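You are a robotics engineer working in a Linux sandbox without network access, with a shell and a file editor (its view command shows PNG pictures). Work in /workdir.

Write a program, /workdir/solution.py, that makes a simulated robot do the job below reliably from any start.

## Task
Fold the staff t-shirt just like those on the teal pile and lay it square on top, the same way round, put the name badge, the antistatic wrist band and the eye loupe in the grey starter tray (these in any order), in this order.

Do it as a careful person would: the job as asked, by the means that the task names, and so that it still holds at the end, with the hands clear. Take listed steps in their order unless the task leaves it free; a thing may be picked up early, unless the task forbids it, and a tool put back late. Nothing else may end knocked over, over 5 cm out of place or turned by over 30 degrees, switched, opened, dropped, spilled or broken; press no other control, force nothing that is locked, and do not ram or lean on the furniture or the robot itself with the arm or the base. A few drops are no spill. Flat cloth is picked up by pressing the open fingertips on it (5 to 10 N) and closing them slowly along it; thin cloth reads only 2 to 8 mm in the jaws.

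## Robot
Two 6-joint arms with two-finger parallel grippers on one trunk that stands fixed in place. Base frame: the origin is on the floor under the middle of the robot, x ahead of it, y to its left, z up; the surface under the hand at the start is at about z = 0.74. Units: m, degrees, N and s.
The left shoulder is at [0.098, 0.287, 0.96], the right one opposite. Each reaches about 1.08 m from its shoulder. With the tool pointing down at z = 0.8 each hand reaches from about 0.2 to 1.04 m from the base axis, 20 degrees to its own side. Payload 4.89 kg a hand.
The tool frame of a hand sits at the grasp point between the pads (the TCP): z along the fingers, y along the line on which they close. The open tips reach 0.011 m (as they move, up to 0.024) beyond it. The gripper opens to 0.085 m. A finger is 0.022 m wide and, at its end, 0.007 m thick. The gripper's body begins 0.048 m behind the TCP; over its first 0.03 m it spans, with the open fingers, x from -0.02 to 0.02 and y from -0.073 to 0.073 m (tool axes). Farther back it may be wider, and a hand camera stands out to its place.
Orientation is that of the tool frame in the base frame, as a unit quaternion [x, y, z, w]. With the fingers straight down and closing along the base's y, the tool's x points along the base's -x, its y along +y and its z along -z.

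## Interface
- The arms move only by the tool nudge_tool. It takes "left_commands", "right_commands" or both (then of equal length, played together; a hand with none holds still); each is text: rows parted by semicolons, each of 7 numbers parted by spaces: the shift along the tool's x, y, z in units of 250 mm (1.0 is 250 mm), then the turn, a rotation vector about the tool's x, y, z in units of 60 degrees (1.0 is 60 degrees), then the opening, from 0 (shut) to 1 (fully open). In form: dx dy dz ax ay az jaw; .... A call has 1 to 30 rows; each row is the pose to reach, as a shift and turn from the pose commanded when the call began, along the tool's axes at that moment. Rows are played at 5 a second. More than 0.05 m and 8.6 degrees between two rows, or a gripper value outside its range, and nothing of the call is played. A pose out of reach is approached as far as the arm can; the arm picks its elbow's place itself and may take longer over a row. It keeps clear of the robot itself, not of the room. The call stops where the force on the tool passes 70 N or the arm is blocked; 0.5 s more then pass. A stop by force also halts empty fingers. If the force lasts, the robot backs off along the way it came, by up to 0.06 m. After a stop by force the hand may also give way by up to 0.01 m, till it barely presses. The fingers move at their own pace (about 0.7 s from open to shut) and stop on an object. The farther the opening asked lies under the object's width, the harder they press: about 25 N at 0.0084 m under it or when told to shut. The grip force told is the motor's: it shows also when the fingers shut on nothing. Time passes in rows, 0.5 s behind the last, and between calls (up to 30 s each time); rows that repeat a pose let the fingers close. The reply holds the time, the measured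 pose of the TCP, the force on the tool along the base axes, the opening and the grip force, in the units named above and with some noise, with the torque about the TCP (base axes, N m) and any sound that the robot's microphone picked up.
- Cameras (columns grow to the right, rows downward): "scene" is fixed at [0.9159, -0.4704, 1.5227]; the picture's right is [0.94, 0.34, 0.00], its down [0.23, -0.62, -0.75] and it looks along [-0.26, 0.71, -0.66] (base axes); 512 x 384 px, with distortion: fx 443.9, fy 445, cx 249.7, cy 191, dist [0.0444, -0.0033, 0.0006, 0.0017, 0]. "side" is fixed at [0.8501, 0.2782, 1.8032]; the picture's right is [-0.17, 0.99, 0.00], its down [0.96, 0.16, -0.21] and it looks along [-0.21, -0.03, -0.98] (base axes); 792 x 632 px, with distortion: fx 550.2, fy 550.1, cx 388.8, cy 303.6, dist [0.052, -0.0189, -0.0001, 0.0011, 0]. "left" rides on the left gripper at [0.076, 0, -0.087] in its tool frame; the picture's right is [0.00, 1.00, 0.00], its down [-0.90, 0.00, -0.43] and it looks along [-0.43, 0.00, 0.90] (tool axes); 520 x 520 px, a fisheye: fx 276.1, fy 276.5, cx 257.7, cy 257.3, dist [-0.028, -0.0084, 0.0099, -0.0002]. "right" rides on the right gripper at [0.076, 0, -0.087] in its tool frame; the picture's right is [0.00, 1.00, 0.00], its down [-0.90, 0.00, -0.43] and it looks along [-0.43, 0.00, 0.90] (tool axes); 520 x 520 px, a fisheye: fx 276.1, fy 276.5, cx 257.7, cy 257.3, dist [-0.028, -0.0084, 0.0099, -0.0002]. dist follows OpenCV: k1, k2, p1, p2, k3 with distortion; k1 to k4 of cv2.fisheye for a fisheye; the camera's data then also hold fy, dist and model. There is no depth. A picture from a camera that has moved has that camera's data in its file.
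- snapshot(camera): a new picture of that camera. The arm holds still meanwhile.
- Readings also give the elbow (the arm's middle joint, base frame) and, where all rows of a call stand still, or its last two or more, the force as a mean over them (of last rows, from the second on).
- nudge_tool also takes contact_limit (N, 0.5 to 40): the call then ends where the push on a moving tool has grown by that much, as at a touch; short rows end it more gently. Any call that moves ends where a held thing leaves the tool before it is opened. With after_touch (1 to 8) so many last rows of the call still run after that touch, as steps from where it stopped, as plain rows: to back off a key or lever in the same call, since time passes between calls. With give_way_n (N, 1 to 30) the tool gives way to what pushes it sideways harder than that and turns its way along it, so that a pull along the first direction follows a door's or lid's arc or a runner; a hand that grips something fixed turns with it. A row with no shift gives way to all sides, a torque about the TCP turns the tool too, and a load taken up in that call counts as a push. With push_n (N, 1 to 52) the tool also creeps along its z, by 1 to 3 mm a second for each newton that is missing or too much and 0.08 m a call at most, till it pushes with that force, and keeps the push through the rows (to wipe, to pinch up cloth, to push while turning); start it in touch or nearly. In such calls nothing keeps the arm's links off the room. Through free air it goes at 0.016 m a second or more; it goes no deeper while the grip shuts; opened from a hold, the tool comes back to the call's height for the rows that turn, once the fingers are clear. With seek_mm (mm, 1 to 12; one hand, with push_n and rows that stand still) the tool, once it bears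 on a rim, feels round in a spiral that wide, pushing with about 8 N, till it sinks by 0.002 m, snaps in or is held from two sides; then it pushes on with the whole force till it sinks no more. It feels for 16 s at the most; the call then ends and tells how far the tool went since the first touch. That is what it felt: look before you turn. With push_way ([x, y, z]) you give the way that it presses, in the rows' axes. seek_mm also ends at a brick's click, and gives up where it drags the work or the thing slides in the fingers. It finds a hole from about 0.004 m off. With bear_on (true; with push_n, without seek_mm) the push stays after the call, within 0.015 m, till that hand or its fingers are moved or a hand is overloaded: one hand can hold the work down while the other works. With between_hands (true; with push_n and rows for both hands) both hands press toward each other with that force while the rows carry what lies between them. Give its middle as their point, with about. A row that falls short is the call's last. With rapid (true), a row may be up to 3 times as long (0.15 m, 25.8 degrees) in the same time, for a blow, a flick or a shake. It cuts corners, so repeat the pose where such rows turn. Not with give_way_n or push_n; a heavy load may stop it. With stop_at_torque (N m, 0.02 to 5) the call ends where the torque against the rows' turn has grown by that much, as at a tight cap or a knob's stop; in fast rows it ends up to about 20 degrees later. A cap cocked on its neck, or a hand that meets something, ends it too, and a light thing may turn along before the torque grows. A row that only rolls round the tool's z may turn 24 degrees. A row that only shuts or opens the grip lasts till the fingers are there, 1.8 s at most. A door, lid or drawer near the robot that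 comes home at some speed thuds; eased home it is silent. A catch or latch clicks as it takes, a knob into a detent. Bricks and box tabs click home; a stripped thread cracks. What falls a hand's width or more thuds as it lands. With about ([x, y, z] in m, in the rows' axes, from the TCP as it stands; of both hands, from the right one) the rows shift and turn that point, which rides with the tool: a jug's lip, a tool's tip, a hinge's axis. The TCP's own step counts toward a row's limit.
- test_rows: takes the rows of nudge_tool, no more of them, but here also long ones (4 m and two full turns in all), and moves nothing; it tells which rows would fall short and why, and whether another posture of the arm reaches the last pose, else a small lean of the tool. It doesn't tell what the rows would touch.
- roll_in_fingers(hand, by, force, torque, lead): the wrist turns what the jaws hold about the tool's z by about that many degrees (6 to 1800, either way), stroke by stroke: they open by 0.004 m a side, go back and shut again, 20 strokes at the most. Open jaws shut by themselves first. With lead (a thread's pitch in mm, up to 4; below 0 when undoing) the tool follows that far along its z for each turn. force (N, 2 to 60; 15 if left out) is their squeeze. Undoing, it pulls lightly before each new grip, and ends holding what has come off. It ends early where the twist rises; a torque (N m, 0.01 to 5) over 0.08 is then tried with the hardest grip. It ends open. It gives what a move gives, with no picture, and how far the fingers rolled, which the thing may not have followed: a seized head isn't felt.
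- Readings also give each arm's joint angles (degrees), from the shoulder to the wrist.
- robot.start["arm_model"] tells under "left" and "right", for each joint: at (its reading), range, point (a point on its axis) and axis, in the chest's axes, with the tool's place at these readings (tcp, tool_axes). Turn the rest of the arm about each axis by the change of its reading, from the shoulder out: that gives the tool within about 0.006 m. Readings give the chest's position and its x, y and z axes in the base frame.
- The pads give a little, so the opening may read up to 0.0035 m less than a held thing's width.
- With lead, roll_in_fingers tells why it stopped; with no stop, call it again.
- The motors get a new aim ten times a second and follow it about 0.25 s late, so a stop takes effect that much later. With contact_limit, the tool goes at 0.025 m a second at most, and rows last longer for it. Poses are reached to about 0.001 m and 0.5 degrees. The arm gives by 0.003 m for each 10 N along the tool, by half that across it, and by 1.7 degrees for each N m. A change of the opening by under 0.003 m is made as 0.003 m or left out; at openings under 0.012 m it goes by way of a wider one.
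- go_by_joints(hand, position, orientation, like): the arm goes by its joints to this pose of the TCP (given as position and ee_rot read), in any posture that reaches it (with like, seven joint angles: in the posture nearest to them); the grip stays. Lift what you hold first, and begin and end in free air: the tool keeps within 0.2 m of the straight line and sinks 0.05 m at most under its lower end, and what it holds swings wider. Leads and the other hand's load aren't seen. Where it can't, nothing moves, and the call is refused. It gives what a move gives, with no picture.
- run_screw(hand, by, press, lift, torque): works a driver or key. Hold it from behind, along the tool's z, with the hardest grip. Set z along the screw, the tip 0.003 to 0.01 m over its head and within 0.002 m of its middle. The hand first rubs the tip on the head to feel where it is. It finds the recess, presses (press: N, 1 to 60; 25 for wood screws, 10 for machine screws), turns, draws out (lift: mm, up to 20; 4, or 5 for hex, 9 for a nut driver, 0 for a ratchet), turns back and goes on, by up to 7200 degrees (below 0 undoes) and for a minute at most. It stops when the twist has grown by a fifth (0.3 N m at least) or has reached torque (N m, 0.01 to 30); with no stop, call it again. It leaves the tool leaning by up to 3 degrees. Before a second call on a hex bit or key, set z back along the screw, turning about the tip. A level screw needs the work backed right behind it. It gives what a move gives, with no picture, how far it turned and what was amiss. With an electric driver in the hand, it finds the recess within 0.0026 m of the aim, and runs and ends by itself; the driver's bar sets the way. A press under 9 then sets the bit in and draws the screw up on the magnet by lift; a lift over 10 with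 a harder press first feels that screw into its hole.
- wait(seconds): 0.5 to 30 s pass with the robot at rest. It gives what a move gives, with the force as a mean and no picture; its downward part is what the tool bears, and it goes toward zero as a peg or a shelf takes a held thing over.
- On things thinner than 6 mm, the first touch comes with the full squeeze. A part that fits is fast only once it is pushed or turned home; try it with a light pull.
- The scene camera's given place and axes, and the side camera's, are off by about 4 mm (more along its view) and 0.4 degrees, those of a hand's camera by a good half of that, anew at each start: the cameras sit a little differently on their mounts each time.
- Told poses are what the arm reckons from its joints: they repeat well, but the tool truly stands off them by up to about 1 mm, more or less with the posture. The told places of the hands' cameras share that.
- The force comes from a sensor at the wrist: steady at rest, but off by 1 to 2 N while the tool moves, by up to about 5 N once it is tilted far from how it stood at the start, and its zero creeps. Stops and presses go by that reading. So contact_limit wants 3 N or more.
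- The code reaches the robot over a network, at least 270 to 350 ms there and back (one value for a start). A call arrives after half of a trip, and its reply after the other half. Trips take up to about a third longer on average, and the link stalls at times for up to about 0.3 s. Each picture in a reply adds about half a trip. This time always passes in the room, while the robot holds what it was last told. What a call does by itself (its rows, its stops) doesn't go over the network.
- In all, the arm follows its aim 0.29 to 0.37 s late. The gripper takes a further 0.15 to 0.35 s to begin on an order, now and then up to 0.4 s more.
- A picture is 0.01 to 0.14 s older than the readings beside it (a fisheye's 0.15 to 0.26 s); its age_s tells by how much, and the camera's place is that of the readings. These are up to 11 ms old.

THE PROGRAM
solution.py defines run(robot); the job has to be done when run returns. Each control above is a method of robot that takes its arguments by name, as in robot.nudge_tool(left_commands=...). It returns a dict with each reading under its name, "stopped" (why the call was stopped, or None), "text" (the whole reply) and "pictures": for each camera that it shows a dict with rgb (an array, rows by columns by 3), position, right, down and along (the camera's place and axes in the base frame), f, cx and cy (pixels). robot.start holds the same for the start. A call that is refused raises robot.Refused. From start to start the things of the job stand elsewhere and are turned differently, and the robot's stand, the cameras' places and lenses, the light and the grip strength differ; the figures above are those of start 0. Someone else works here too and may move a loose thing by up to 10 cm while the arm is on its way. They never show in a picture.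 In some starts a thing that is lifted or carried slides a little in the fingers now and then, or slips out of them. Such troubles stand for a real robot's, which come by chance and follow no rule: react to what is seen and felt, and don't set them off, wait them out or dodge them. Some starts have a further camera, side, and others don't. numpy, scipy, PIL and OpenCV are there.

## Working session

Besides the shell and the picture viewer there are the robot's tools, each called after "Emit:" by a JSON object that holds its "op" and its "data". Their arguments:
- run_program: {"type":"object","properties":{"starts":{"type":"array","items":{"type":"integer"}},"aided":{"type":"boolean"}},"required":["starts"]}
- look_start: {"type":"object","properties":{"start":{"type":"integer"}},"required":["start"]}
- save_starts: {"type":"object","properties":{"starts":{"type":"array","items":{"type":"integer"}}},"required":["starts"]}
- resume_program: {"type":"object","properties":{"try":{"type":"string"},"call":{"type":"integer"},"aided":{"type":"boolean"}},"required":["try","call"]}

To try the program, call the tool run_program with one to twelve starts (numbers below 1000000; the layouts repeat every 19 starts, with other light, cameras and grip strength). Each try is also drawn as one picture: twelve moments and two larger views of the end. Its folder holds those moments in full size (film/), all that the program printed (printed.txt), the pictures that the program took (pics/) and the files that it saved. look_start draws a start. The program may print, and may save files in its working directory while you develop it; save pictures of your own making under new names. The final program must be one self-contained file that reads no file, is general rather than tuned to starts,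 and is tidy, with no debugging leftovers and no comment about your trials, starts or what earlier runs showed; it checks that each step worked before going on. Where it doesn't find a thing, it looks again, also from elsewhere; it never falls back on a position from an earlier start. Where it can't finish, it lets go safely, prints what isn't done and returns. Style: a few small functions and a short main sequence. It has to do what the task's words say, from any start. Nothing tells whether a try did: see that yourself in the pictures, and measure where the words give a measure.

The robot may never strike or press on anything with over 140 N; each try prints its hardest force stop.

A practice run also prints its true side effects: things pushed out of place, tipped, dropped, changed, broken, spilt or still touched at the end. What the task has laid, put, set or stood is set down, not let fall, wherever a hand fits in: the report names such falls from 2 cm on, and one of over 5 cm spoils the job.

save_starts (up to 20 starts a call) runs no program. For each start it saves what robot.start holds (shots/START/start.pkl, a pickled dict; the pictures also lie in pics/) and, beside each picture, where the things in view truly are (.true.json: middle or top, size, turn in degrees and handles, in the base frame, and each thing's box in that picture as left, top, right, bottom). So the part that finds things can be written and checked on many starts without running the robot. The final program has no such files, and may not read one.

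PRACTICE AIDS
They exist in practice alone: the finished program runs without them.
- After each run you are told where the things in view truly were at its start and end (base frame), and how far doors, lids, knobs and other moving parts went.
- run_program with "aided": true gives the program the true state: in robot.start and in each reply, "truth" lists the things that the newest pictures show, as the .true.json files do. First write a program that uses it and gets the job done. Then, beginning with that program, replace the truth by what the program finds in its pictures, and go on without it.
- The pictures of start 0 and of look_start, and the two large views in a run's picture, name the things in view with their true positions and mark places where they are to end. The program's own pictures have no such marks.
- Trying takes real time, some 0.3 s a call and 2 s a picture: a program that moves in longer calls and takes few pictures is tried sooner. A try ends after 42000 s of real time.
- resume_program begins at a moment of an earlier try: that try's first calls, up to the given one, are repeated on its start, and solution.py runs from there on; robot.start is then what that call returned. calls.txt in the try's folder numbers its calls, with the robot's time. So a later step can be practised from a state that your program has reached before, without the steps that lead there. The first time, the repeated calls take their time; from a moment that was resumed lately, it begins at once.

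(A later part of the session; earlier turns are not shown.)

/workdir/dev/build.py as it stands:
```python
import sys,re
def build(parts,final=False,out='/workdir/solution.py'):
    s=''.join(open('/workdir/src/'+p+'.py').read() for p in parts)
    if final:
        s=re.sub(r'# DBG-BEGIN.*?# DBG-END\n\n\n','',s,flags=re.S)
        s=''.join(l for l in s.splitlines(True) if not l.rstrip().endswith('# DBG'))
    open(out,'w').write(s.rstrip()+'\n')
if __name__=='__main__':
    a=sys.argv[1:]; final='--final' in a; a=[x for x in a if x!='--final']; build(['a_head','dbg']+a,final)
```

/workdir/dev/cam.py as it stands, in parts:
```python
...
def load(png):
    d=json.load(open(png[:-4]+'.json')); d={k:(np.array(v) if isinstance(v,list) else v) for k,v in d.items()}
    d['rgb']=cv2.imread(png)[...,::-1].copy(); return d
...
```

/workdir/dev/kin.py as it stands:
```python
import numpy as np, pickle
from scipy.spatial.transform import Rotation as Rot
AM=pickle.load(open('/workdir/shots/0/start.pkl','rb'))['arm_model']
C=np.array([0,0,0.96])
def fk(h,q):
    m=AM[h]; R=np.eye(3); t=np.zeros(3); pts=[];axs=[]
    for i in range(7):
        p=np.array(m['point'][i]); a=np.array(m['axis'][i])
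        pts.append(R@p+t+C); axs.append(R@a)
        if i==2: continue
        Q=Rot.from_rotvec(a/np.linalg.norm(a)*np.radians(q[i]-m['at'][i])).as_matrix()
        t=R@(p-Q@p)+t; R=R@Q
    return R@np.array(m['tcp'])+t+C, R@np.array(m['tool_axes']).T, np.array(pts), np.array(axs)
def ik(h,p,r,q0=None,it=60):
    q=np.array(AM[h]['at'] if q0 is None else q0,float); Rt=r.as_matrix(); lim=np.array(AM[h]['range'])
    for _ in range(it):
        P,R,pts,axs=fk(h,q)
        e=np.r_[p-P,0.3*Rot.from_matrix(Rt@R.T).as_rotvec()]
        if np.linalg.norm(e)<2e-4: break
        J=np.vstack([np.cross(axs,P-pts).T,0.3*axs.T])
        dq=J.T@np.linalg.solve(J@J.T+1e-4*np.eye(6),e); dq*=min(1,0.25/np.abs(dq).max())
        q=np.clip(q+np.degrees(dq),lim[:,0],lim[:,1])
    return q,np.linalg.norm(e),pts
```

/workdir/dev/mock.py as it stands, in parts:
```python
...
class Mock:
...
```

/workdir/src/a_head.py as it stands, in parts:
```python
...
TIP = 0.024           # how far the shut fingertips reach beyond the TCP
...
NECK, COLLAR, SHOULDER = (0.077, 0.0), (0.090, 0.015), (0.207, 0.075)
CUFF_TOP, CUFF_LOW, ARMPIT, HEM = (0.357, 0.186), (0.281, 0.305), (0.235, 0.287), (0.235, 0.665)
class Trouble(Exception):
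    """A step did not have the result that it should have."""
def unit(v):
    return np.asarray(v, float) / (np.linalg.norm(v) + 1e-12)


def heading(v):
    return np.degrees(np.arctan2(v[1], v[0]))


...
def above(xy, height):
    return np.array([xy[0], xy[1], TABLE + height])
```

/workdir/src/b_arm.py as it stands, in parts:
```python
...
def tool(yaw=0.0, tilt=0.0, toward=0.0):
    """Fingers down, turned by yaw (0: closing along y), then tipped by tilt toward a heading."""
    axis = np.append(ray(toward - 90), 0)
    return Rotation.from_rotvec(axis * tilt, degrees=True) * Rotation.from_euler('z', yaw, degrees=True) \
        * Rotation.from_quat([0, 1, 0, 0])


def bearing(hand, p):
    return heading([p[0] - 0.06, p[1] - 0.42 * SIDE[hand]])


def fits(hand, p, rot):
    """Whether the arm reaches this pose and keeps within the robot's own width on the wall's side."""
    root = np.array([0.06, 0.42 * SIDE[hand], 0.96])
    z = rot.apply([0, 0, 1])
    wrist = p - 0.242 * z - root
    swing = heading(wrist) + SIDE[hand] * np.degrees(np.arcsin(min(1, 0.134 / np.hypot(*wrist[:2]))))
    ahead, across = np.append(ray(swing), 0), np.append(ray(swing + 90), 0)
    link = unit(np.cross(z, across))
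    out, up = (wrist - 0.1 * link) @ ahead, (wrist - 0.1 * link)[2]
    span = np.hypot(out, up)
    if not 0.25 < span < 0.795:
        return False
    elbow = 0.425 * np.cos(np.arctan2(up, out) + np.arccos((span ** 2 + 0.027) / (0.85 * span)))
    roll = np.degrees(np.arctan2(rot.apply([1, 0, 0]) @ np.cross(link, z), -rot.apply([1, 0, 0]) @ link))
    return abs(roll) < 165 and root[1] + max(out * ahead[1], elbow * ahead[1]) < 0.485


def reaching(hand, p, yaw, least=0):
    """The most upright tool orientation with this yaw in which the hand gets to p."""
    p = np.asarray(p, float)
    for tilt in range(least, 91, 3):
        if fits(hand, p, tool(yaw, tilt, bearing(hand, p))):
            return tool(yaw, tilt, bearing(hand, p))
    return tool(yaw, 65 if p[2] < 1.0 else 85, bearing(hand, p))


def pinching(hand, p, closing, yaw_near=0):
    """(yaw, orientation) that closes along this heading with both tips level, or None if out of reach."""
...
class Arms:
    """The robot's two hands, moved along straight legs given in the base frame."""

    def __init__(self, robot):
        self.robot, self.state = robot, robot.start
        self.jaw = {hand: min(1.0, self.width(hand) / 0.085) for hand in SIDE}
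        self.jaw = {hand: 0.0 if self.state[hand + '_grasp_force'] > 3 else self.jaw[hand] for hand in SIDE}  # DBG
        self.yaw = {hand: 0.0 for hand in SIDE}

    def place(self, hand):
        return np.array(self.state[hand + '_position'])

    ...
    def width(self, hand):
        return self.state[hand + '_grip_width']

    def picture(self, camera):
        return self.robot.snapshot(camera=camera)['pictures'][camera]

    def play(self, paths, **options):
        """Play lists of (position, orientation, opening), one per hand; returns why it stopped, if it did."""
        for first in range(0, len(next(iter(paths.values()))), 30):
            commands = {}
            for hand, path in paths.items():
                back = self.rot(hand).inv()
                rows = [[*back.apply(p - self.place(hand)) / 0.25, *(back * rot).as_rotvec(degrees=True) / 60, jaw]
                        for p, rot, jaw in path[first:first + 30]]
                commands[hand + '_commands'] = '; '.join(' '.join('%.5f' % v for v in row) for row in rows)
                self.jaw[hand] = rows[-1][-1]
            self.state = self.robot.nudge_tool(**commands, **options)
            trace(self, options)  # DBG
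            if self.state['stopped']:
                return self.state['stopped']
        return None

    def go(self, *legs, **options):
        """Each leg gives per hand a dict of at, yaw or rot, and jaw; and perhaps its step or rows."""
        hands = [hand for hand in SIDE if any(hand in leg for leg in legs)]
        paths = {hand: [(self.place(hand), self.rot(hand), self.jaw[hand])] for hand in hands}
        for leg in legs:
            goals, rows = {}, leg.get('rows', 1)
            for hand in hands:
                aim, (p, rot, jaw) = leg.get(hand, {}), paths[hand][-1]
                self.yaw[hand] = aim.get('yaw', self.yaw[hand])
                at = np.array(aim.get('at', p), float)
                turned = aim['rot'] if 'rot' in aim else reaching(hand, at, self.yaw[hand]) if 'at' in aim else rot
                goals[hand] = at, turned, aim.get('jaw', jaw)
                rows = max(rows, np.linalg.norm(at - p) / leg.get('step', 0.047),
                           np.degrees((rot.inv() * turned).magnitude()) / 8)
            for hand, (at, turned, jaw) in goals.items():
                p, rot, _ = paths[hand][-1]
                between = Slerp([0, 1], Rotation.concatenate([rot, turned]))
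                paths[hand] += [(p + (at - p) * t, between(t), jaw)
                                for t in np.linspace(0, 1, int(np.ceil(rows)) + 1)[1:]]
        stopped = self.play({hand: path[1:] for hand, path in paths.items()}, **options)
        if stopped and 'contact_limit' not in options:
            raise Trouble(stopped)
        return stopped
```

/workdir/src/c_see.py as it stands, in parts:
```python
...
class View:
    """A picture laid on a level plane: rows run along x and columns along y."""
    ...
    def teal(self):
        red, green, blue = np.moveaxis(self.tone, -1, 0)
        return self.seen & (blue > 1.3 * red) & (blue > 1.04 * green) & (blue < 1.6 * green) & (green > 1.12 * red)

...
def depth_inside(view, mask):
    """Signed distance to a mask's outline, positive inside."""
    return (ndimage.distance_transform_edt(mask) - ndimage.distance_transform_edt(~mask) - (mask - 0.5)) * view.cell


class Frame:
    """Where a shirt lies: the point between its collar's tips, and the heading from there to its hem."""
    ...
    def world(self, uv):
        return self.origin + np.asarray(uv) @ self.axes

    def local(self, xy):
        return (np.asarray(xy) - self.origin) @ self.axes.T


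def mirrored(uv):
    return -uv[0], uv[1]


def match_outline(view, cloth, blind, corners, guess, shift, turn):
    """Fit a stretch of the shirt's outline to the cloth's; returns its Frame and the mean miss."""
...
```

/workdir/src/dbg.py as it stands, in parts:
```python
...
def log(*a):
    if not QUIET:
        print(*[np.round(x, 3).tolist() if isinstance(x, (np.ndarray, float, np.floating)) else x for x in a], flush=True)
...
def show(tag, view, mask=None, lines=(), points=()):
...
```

View /tmp/m.jpg

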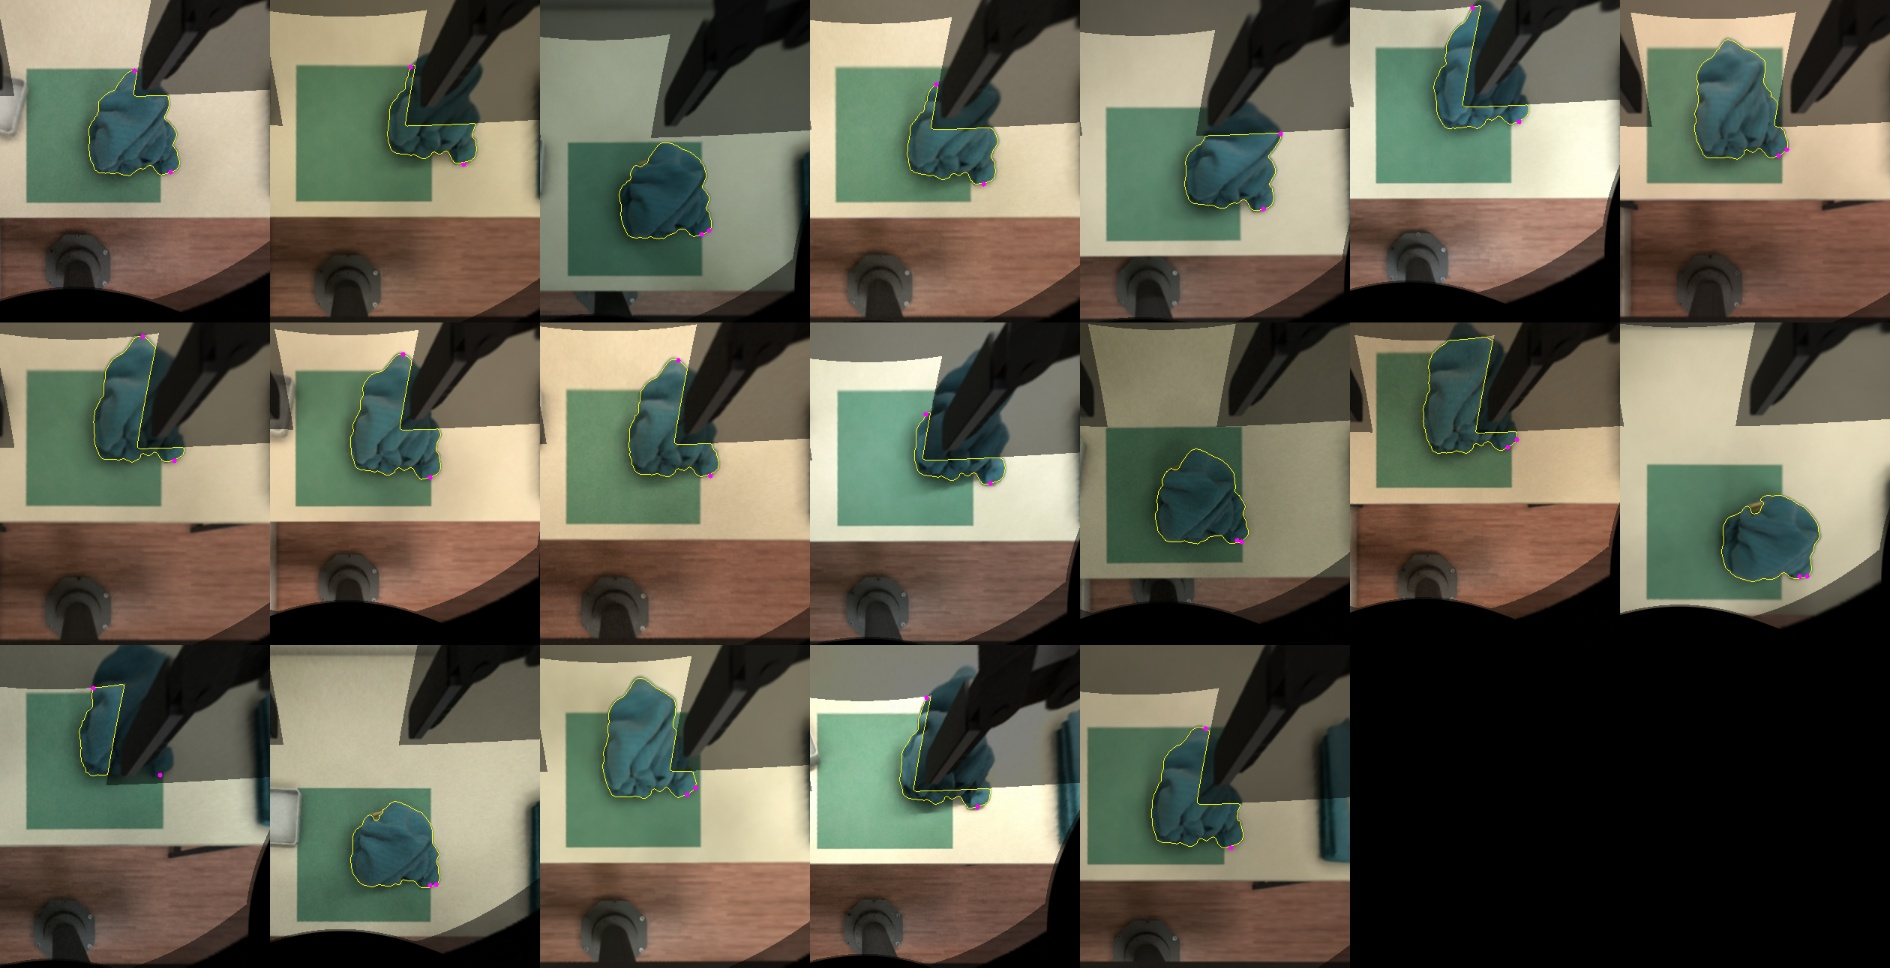

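```bash
cd /workdir; python3 - <<'E'
import json,glob,numpy as np
X0=[.425,.425,.225,.425,.325,.475,.475,.475,.475,.425,.425,.325,.525,.225,.475,.225,.425,.425,.375]
for k in range(19):
    T={}
    for f in glob.glob(f'shots/{k}/pics/*.true.json'):
        for t in json.load(open(f))['things']: T[t['name']]=t
    if k==0: print(json.dumps(T)[:2500])
    s=''
    for n,t in T.items():
        if 'shirt' in n and 'staff' in n: continue
        c=t.get('centre') or t.get('middle') or t.get('top')
        s+=' | %s %.3f %.3f t%s'%(n[:9],c[0]-X0[k],c[1],t.get('turn',t.get('yaw','')))
    print(k,X0[k],s)
E
```

```text
{"teal staff t-shirt": {"name": "teal staff t-shirt", "centre": [0.64, -0.113, 0.784], "corners": [[0.743, -0.194, 0.75], [0.709, -0.042, 0.801], [0.555, -0.035, 0.743], [0.564, -0.255, 0.747]], "top_z": 0.884, "own_corners": [[0.545, -0.114, 0.744], [0.652, -0.095, 0.742], [0.55, -0.235, 0.752], [0.575, -0.048, 0.741]], "lies_open": 0.12, "neck": [0.748, -0.153, 0.744], "box": [16, 250, 97, 356]}, "name badge": {"name": "name badge", "centre": [0.488, 0.315, 0.748], "size": [0.07, 0.024, 0.016], "yaw": 110.0, "tilt": 0, "foot_top_z": [0.74, 0.756], "box": [200, 211, 242, 236]}, "grey starter tray inside": {"name": "grey starter tray inside", "top": [0.738, 0.256, 0.744], "size": [0.19, 0.13], "yaw": -106.0}, "antistatic wrist band": {"name": "antistatic wrist band", "centre": [0.578, 0.315, 0.749], "size": [0.056, 0.06, 0.019], "yaw": -102.0, "tilt": 0, "foot_top_z": [0.74, 0.759], "box": [208, 253, 238, 287]}, "eye loupe": {"name": "eye loupe", "centre": [0.587, 0.391, 0.757], "size": [0.038, 0.038, 0.034], "yaw": -166.0, "tilt": 0, "foot_top_z": [0.74, 0.774], "box": [254, 263, 274, 288]}}
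0 0.425  | name badg 0.063 0.315 t110.0 | grey star 0.313 0.256 t-106.0 | antistati 0.153 0.315 t-102.0 | eye loupe 0.162 0.391 t-166.0
1 0.425  | name badg 0.078 0.354 t-145.0 | grey star 0.314 0.326 t-82.0 | antistati 0.164 0.281 t7.0 | eye loupe 0.183 0.432 t-14.0
2 0.225  | name badg 0.072 0.359 t175.0 | grey star 0.337 0.310 t-94.0 | antistati 0.150 0.289 t55.0 | eye loupe 0.196 0.435 t-71.0 | grey star 0.337 0.310 t-94.0
3 0.425  | name badg 0.070 0.344 t163.0 | grey star 0.301 0.388 t-95.0 | antistati 0.160 0.312 t-86.0 | eye loupe 0.150 0.430 t-67.0
4 0.325  | name badg 0.059 0.349 t157.0 | grey star 0.324 0.384 t-98.0 | antistati 0.140 0.276 t-81.0 | eye loupe 0.128 0.423 t-40.0 | grey star 0.324 0.384 t-98.0
5 0.475  | name badg 0.091 0.398 t125.0 | grey star 0.313 0.408 t-99.0 | antistati 0.137 0.289 t149.0 | eye loupe 0.163 0.405 t-84.0
6 0.475  | name badg 0.057 0.339 t136.0 | grey star 0.322 0.287 t-78.0 | antistati 0.149 0.299 t-102.0 | eye loupe 0.135 0.421 t-120.0
7 0.475  | name badg 0.059 0.363 t-72.0 | grey star 0.302 0.305 t-96.0 | antistati 0.141 0.274 t-109.0 | eye loupe 0.142 0.390 t-88.0
8 0.475  | name badg 0.073 0.323 t-63.0 | grey star 0.311 0.256 t-101.0 | antistati 0.164 0.311 t-63.0 | eye loupe 0.143 0.411 t-71.0 | grey star 0.311 0.256 t-101.0
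9 0.425  | name badg 0.063 0.310 t-77.0 | grey star 0.325 0.308 t-92.0 | antistati 0.136 0.288 t-96.0 | eye loupe 0.192 0.408 t-27.0
10 0.425  | name badg 0.081 0.316 t-113.0 | grey star 0.319 0.345 t-107.0 | antistati 0.165 0.309 t-74.0 | eye loupe 0.181 0.417 t171.0
11 0.325  | name badg 0.092 0.381 t149.0 | grey star 0.312 0.309 t-102.0 | antistati 0.167 0.292 t-111.0 | eye loupe 0.183 0.440 t-168.0 | grey star 0.312 0.309 t-102.0
12 0.525  | name badg 0.073 0.396 t164.0 | grey star 0.345 0.359 t-91.0 | antistati 0.157 0.286 t95.0 | eye loupe 0.161 0.393 t89.0
13 0.225  | name badg 0.091 0.310 t-118.0 | grey star 0.312 0.411 t-87.0 | antistati 0.178 0.276 t-83.0 | eye loupe 0.178 0.391 t-4.0 | grey star 0.312 0.411 t-87.0
14 0.475  | name badg 0.069 0.400 t148.0 | grey star 0.293 0.385 t-83.0 | antistati 0.156 0.333 t-88.0 | eye loupe 0.147 0.429 t-103.0
15 0.225  | name badg 0.081 0.328 t-43.0 | grey star 0.327 0.240 t-93.0 | antistati 0.176 0.277 t-93.0 | eye loupe 0.181 0.361 t-103.0 | grey star 0.327 0.240 t-93.0
16 0.425  | name badg 0.058 0.317 t-4.0 | grey star 0.298 0.350 t-84.0 | antistati 0.154 0.310 t-173.0 | eye loupe 0.163 0.395 t154.0 | grey star 0.298 0.350 t-84.0
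17 0.425  | name badg 0.072 0.373 t-125.0 | grey star 0.303 0.304 t-70.0 | antistati 0.151 0.325 t-95.0 | eye loupe 0.131 0.475 t119.0 | grey star 0.303 0.304 t-70.0
18 0.375  | name badg 0.066 0.390 t127.0 | grey star 0.304 0.367 t-104.0 | antistati 0.152 0.335 t-82.0 | eye loupe 0.111 0.489 t-65.0 | grey star 0.304 0.367 t-104.0
```

```bash
cd /workdir; python3 - <<'E'
import re
s=open('src/b_arm.py').read()
s=s.replace("wrist = p - 0.242 * z - root","wrist = p - (0.242 + TIP) * z - root")
s=s.replace('''"""The robot's two hands, moved along straight legs given in the base frame."""''','''"""The robot's two hands, moved along straight legs; a hand's place is that of its shut fingertips."""''')
s=s.replace("return np.array(self.state[hand + '_position'])","return self.state[hand + '_position'] + self.rot(hand).apply([0, 0, TIP])")
s=s.replace('''                back = self.rot(hand).inv()
                rows = [[*back.apply(p - self.place(hand)) / 0.25, *(back * rot).as_rotvec(degrees=True) / 60, jaw]
                        for p, rot, jaw in path[first:first + 30]]''','''                back, tcp = self.rot(hand).inv(), self.state[hand + '_position']
                rows = [[*back.apply(p - rot.apply([0, 0, TIP]) - tcp) / 0.25,
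                         *(back * rot).as_rotvec(degrees=True) / 60, jaw] for p, rot, jaw in path[first:first + 30]]''')
s=s.replace("turned = aim['rot'] if 'rot' in aim else reaching(hand, at, self.yaw[hand]) if 'at' in aim else rot",
"turned = aim.get('rot', reaching(hand, at, self.yaw[hand], aim.get('tilt', 0)) if 'at' in aim else rot)")
s=s.replace("leg.get('step', 0.047)","leg.get('step', 0.046)")
s=s.replace("Each leg gives per hand a dict of at, yaw or rot, and jaw;","Each leg gives per hand a dict of at, yaw, tilt or rot, and jaw;")
s=s.rstrip()+'''

    def press(self, hand, force, openings):
        """Bear straight down with this force while the jaws go through these openings."""
        way = self.rot(hand).inv().apply([0, 0, -1]).round(4).tolist()
        self.play({hand: [(self.place(hand), self.rot(hand), jaw) for jaw in openings]}, push_n=force, push_way=way)

    def pinch(self, opening=0.5, **spots):
        """Pinch up flat cloth; a spot is the place on its surface and the heading along which to close."""
        over, near = {}, {}
        for hand, (p, closing) in spots.items():
            poses = (pinching(hand, p, closing + change, self.yaw[hand]) for change in (0, 20, -20, 45, -45, 70, -70))
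            pose = next(filter(None, poses), None)
            if pose is None:
                raise Trouble('the cloth is out of reach')
            over[hand] = dict(at=p + [0, 0, 0.08], yaw=pose[0], rot=pose[1], jaw=opening)
            near[hand] = dict(at=p + [0, 0, 0.002], rot=pose[1])
        self.go(over, near)
        for hand in spots:
            self.press(hand, 7, opening * np.array([1, 1, 2 / 3, 1 / 3, 0, 0]))
        self.check(*spots)

    def check(self, *hands):
        for hand in hands:
            if self.width(hand) < 0.0006:
                raise Trouble(f'the {hand} hand holds no cloth')

    def let_go(self, *hands, opening=0.4):
        """Open the jaws and draw them straight up."""
        self.go({**{hand: dict(jaw=opening) for hand in hands}, 'rows': 3},
                {hand: dict(at=self.place(hand) + [0, 0, 0.1], rot=self.rot(hand)) for hand in hands})

    def look(self, hand, xy, height, tilt=0):
        """Take a hand over a place, and a picture from there."""
        self.go({hand: dict(at=above(xy, height), yaw=0, tilt=tilt, jaw=1), 'rows': 3})
        return self.picture(hand)


'''
open('src/b_arm.py','w').write(s)
E
cat >> src/c_see.py <<'E'
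def front_edge(view):
    """The x at which the bench top begins."""
    red, green, _ = np.moveaxis(view.tone, -1, 0)
    top = view.seen & (green > 0.6) & (red < 1.15 * green) | view.teal()
    share = (top - 0.5 * view.seen)[:, np.abs(view.xy[0, :, 1]) < 0.4].sum(1)
    return view.xy[np.convolve(share, [1] * 12 + [-1] * 12, 'same').argmax(), 0, 0]


def lobe(view, cloth):
    """A spot just inside the cloth's most protruding part, and the heading across that part."""
    bulk = depth_inside(view, cloth) > 0.7 * depth_inside(view, cloth).max()
    out = ndimage.distance_transform_edt(~bulk) * cloth
    return tip_of(view, cloth, view.xy[np.unravel_index(out.argmax(), out.shape)])


def tip_of(view, cloth, end):
    """A spot just inside this end of the cloth, and the heading across it."""
    points = view.xy[cloth]
    inward = unit(points[np.linalg.norm(points - end, axis=1) < 0.05].mean(0) - end)
    return end + 0.018 * inward, heading(inward) + 90


E
cat > src/x1.py <<'E'
def truth(arms, name='staff'):
    return next((t for t in arms.robot.start['truth'] if name in t['name']), None)


def stretch(arms, most):
    """Move the hands apart until the cloth between them is taut; returns their distance."""
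    left, right = arms.place('left'), arms.place('right')
    goal = left + unit(right - left) * most
    arms.go({'right': dict(at=goal, rot=arms.rot('right'))}, contact_limit=3.5)
    return np.linalg.norm(arms.place('left') - arms.place('right'))


def run(robot):
    arms = Arms(robot)
    x0 = front_edge(View(robot.start['pictures']['right'], 0))
    first = arms.look('right', (x0 + 0.2, -0.18), 0.52, 12)
    view = View(first, 0.01)
    x0 = front_edge(View(first, 0))
    cloth = view.cloth(view.xy[..., 1] < -0.44)
    spot, across = lobe(view, cloth)
    show('heap', view, cloth, points=[spot, truth(arms)['own_corners'][2]])
    log('x0', x0, 'lobe', spot, across, truth(arms)['own_corners'][2])
    arms.look('right', (x0 + 0.27, -0.63), 0.36, 0)
    arms.look('left', (x0 + 0.27, 0.3), 0.3, 0)
    arms.go({'left': dict(at=[0.45, 0.3, 1.08])})
    hem = min(0.19, truth(arms, 'tray')['top'][1] - 0.125)
    arms.pinch(right=(above(spot, 0.008), across))
    x = min(x0 + 0.25, 0.66)
    arms.go({'right': dict(at=[x - 0.05, -0.15, 1.1], yaw=30)}, {'right': dict(at=[x, 0.03, 1.53], tilt=72)}, {'rows': 3})
    arms.check('right')
    arms.go({'right': dict(at=[x, -0.42, 1.12], yaw=10, tilt=21), 'left': dict(at=[x - 0.02, 0.08, 1.02], yaw=0, jaw=1)})
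    view = View(arms.picture('left'))
    cloth = view.cloth()
    points = view.xy[cloth]
    spot, across = tip_of(view, cloth, points[points[:, 1].argmax()])
    show('trail', view, cloth, points=[spot])
    log('tip', spot, across)
    arms.pinch(left=(above(spot, 0.004), across))
    x = min(x0 + 0.47, 0.88)
    arms.go({'left': dict(at=arms.place('left') + [0, 0, 0.25])},
            {'left': dict(at=[x, 0.17, 1.23], yaw=-70, tilt=45), 'right': dict(at=[x, -0.45, 1.23], yaw=40, tilt=45)})
    span = stretch(arms, 0.76)
    log('span', span, arms.state['stopped'])
    arms.check('left', 'right')
    span -= 0.03
    arms.go({'left': dict(at=[x, 0.17, 1.14], tilt=45), 'right': dict(at=[x, 0.17 - span, 1.14], tilt=45)},
            {'left': dict(at=[x - 0.39, 0.17, 0.78]), 'right': dict(at=[x - 0.39, 0.19 - span, 0.81])})
    arms.let_go('right')
    view = View(arms.look('right', (x - 0.17, -0.25), 0.42, 6))
    pile = view.xy[..., 1] < -0.46
    cloth = view.cloth(pile)
    part = [mirrored(SHOULDER), mirrored(COLLAR), mirrored(NECK), (0, 0.02), NECK, COLLAR, SHOULDER, CUFF_TOP, CUFF_LOW, ARMPIT, (0.235, 0.35)]
    shirt, miss = match_outline(view, cloth, pile | ~view.seen, part, Frame((x - 0.08, -0.35), 142), 0.12, 24)
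    spot = shirt.world((0.14, 0.058))
    show('diagonal', view, cloth, [shirt.world(part)], [spot])
    log('diagonal', shirt.origin, shirt.down, miss, shirt.local(arms.place('left')[:2]))
    arms.yaw['right'] = 90
    arms.pinch(right=(above(spot, 0.004), shirt.down + 90))
    near = x0 + 0.055
    x = min(near + 0.5, 1.03)
    arms.go({'left': dict(at=[x - 0.3, hem, 1.1], yaw=-90), 'right': dict(at=[x - 0.15, hem - 0.55, 1.05], yaw=90)},
            {'left': dict(at=[x - 0.1, hem - 0.01, 1.33], tilt=60), 'right': dict(at=[x - 0.1, hem - 0.55, 1.26], tilt=60)})
    span = stretch(arms, 0.66)
    log('span', span, arms.state['stopped'])
    arms.check('left', 'right')
    arms.picture('scene')
    y = hem - 0.015 - np.sqrt((span - 0.02) ** 2 - 0.07 ** 2)
    def both(x, z, tilt, more=0.07):
        return {'left': dict(at=[x, hem - 0.015, z + more], tilt=tilt), 'right': dict(at=[x, y, z], tilt=tilt)}
    arms.go(both(x, 1.25, 75), {'rows': 3}, both(x - 0.02, 1.2, 75), {**both(near + 0.22, 0.98, 45), 'step': 0.035}, {**both(near, 0.755, 30), 'step': 0.035})
    arms.go({'left': dict(at=[near + 0.07, hem - 0.015, 0.755], tilt=0), 'step': 0.02})
    arms.let_go('left', 'right')
    arms.go({'left': dict(at=[0.45, 0.3, 1.08], yaw=0), 'right': dict(at=[x0 + 0.2, -0.3, 1.1], yaw=0)})
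    view = View(arms.look('right', (x0 + 0.24, -0.2), 0.5, 12))
    show('flat', view, view.cloth(view.xy[..., 1] < -0.46))
    arms.picture('scene')
E
python3 dev/build.py b_arm c_see x1; cd dev; cat > m1.py <<'E'
import sys,os; sys.path.insert(0,'/workdir'); import solution as S, numpy as np, cam
from mock import Mock,X0
os.makedirs('/tmp/mock',exist_ok=True); os.chdir('/tmp/mock'); S.QUIET=True; S.show=lambda *a,**k:None
for k in map(int,sys.argv[1:]):
    m=Mock(k); x0=m.x0; own=[t for t in m.start['truth'] if 'staff' in t['name']][0]['own_corners']
    S.front_edge=lambda v:x0
    S.lobe=lambda v,c:(np.array(own[2][:2]),145)
    S.tip_of=lambda v,c,e:(np.array([min(x0+0.25,0.66)-0.04,0.0]),0)
    S.match_outline=lambda v,c,b,p,g,s,t:(g,0)
    S.View.cloth=lambda s,w=None:np.ones(s.seen.shape,bool)
    S.stretch=lambda a,most:most-0.04
    print('== start',k,x0); S.run(m); print('time',round(m.t),'calls',m.n)
E
python3 m1.py 0 2 12 5 18
```

```text
== start 0 0.425
  !! call 24 {'right trunk': -0.013, 'right reach': -0.383, 'right jump': -31.394} {'left': [0.47, 0.12, 0.85], 'right': [0.41, -0.39, 0.63]}
  !! call 26 {'right reach': -0.083, 'right trunk': -0.042} {'left': [0.55, 0.12, 0.88], 'right': [0.4, -0.36, 0.7]}
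  !! call 27 {'right jump': -30.023, 'right reach': -0.018, 'right trunk': -0.05} {'left': [0.45, 0.3, 1.1], 'right': [0.63, -0.3, 1.12]}
time 73 calls 30
== start 2 0.225
  !! call 16 {'right reach': -0.191, 'left trunk': -0.042, 'left jump': -77.775, 'left reach': -0.523, 'right jump': -176.915, 'left wall': -0.276, 'left table': -0.064} {'left': [0.3, 0.63, 0.67], 'right': [0.39, -0.54, 0.9]}
  !! call 20 {'right reach': -0.652} {'right': [0.66, -0.2, 0.95]}
  !! call 22 {'left reach': -0.233, 'left wall': -0.302, 'left table': -0.09, 'left trunk': -0.042, 'right reach': -0.417, 'left jump': -116.829} {'left': [0.66, 0.18, 1.34], 'right': [0.66, -0.37, 1.27]}
  !! call 24 {'right reach': -0.465, 'right jump': -34.034} {'left': [0.39, 0.18, 0.96], 'right': [0.41, -0.42, 0.92]}Traceback (most recent call last):
  File "/workdir/dev/m1.py", line 12, in <module>
    print('== start',k,x0); S.run(m); print('time',round(m.t),'calls',m.n)
                            ~~~~~^^^
  File "/workdir/solution.py", line 431, in run
    arms.go(both(x, 1.25, 75), {'rows': 3}, both(x - 0.02, 1.2, 75), {**both(near + 0.22, 0.98, 45), 'step': 0.035}, {**both(near, 0.755, 30), 'step': 0.035})
    ~~~~~~~^^^^^^^^^^^^^^^^^^^^^^^^^^^^^^^^^^^^^^^^^^^^^^^^^^^^^^^^^^^^^^^^^^^^^^^^^^^^^^^^^^^^^^^^^^^^^^^^^^^^^^^^^^^^^^^^^^^^^^^^^^^^^^^^^^^^^^^^^^^^^^^^^^^
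  File "/workdir/solution.py", line 181, in go
    stopped = self.play({hand: path[1:] for hand, path in paths.items()}, **options)
  File "/workdir/solution.py", line 156, in play
    self.state = self.robot.nudge_tool(**commands, **options)
                 ~~~~~~~~~~~~~~~~~~~~~^^^^^^^^^^^^^^^^^^^^^^^
  File "/workdir/dev/mock.py", line 30, in nudge_tool
    w=np.vstack([np.zeros(7),v]); assert np.linalg.norm(np.diff(w[:,:3],axis=0),axis=1).max()*0.25<=0.05*k+1e-6,'row too long'
                                         ^^^^^^^^^^^^^^^^^^^^^^^^^^^^^^^^^^^^^^^^^^^^^^^^^^^^^^^^^^^^^^^^^^^^^^
AssertionError: row too long
```

```bash
cd /workdir; python3 - <<'E'
import pickle
print(pickle.load(open('/workdir/shots/0/start.pkl','rb'))['arm_model']['right']['range'])
s=open('src/b_arm.py').read()
s=s.replace('''def reaching(hand, p, yaw, least=0):
    """The most upright tool orientation with this yaw in which the hand gets to p."""
    p = np.asarray(p, float)
    for tilt in range(least, 91, 3):
        if fits(hand, p, tool(yaw, tilt, bearing(hand, p))):
            return tool(yaw, tilt, bearing(hand, p))
    return tool(yaw, 65 if p[2] < 1.0 else 85, bearing(hand, p))
''','''def reaching(hand, p, yaw, wish=0):
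    """The tool orientation with this yaw, leaning outward as nearly as wished, in which the hand gets to p."""
    for tilt in sorted(range(-30, 91, 3), key=lambda tilt: abs(tilt - wish)):
        if fits(hand, p, tool(yaw, tilt, bearing(hand, p))):
            return tool(yaw, tilt, bearing(hand, p))
    raise Trouble(f'{p.round(2)} is out of the {hand} hand\\'s reach')
''')
s=s.replace("0.25 < span","0.2 < span")
s=s.replace("turned = aim.get('rot', reaching(hand, at, self.yaw[hand], aim.get('tilt', 0)) if 'at' in aim else rot)",
"turned = aim.get('rot', rot)\n                if 'at' in aim and 'rot' not in aim:\n                    turned = reaching(hand, at, self.yaw[hand], aim.get('tilt', 0))")
open('src/b_arm.py','w').write(s)
s=open('src/x1.py').read()
s=s.replace("near = x0 + 0.055","near = max(x0 + 0.055, 0.38)").replace("x = min(x0 + 0.47, 0.88)","x = np.clip(x0 + 0.47, 0.77, 0.88)")
open('src/x1.py','w').write(s)
E
python3 dev/build.py b_arm c_see x1; cd dev; python3 m1.py 0 2 12 5 18 2>&1 | cut -c1-250
```

```text
[[-170.0, 170.0], [-95.0, 112.0], [0.0, 0.0], [2.0, 164.0], [-66.0, 273.0], [-170.0, 170.0], [-175.0, 175.0]]
== start 0 0.425
time 73 calls 30
== start 2 0.225
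time 72 calls 30
== start 12 0.525
time 74 calls 30
== start 5 0.475
time 74 calls 30
== start 18 0.375
time 73 calls 30
```

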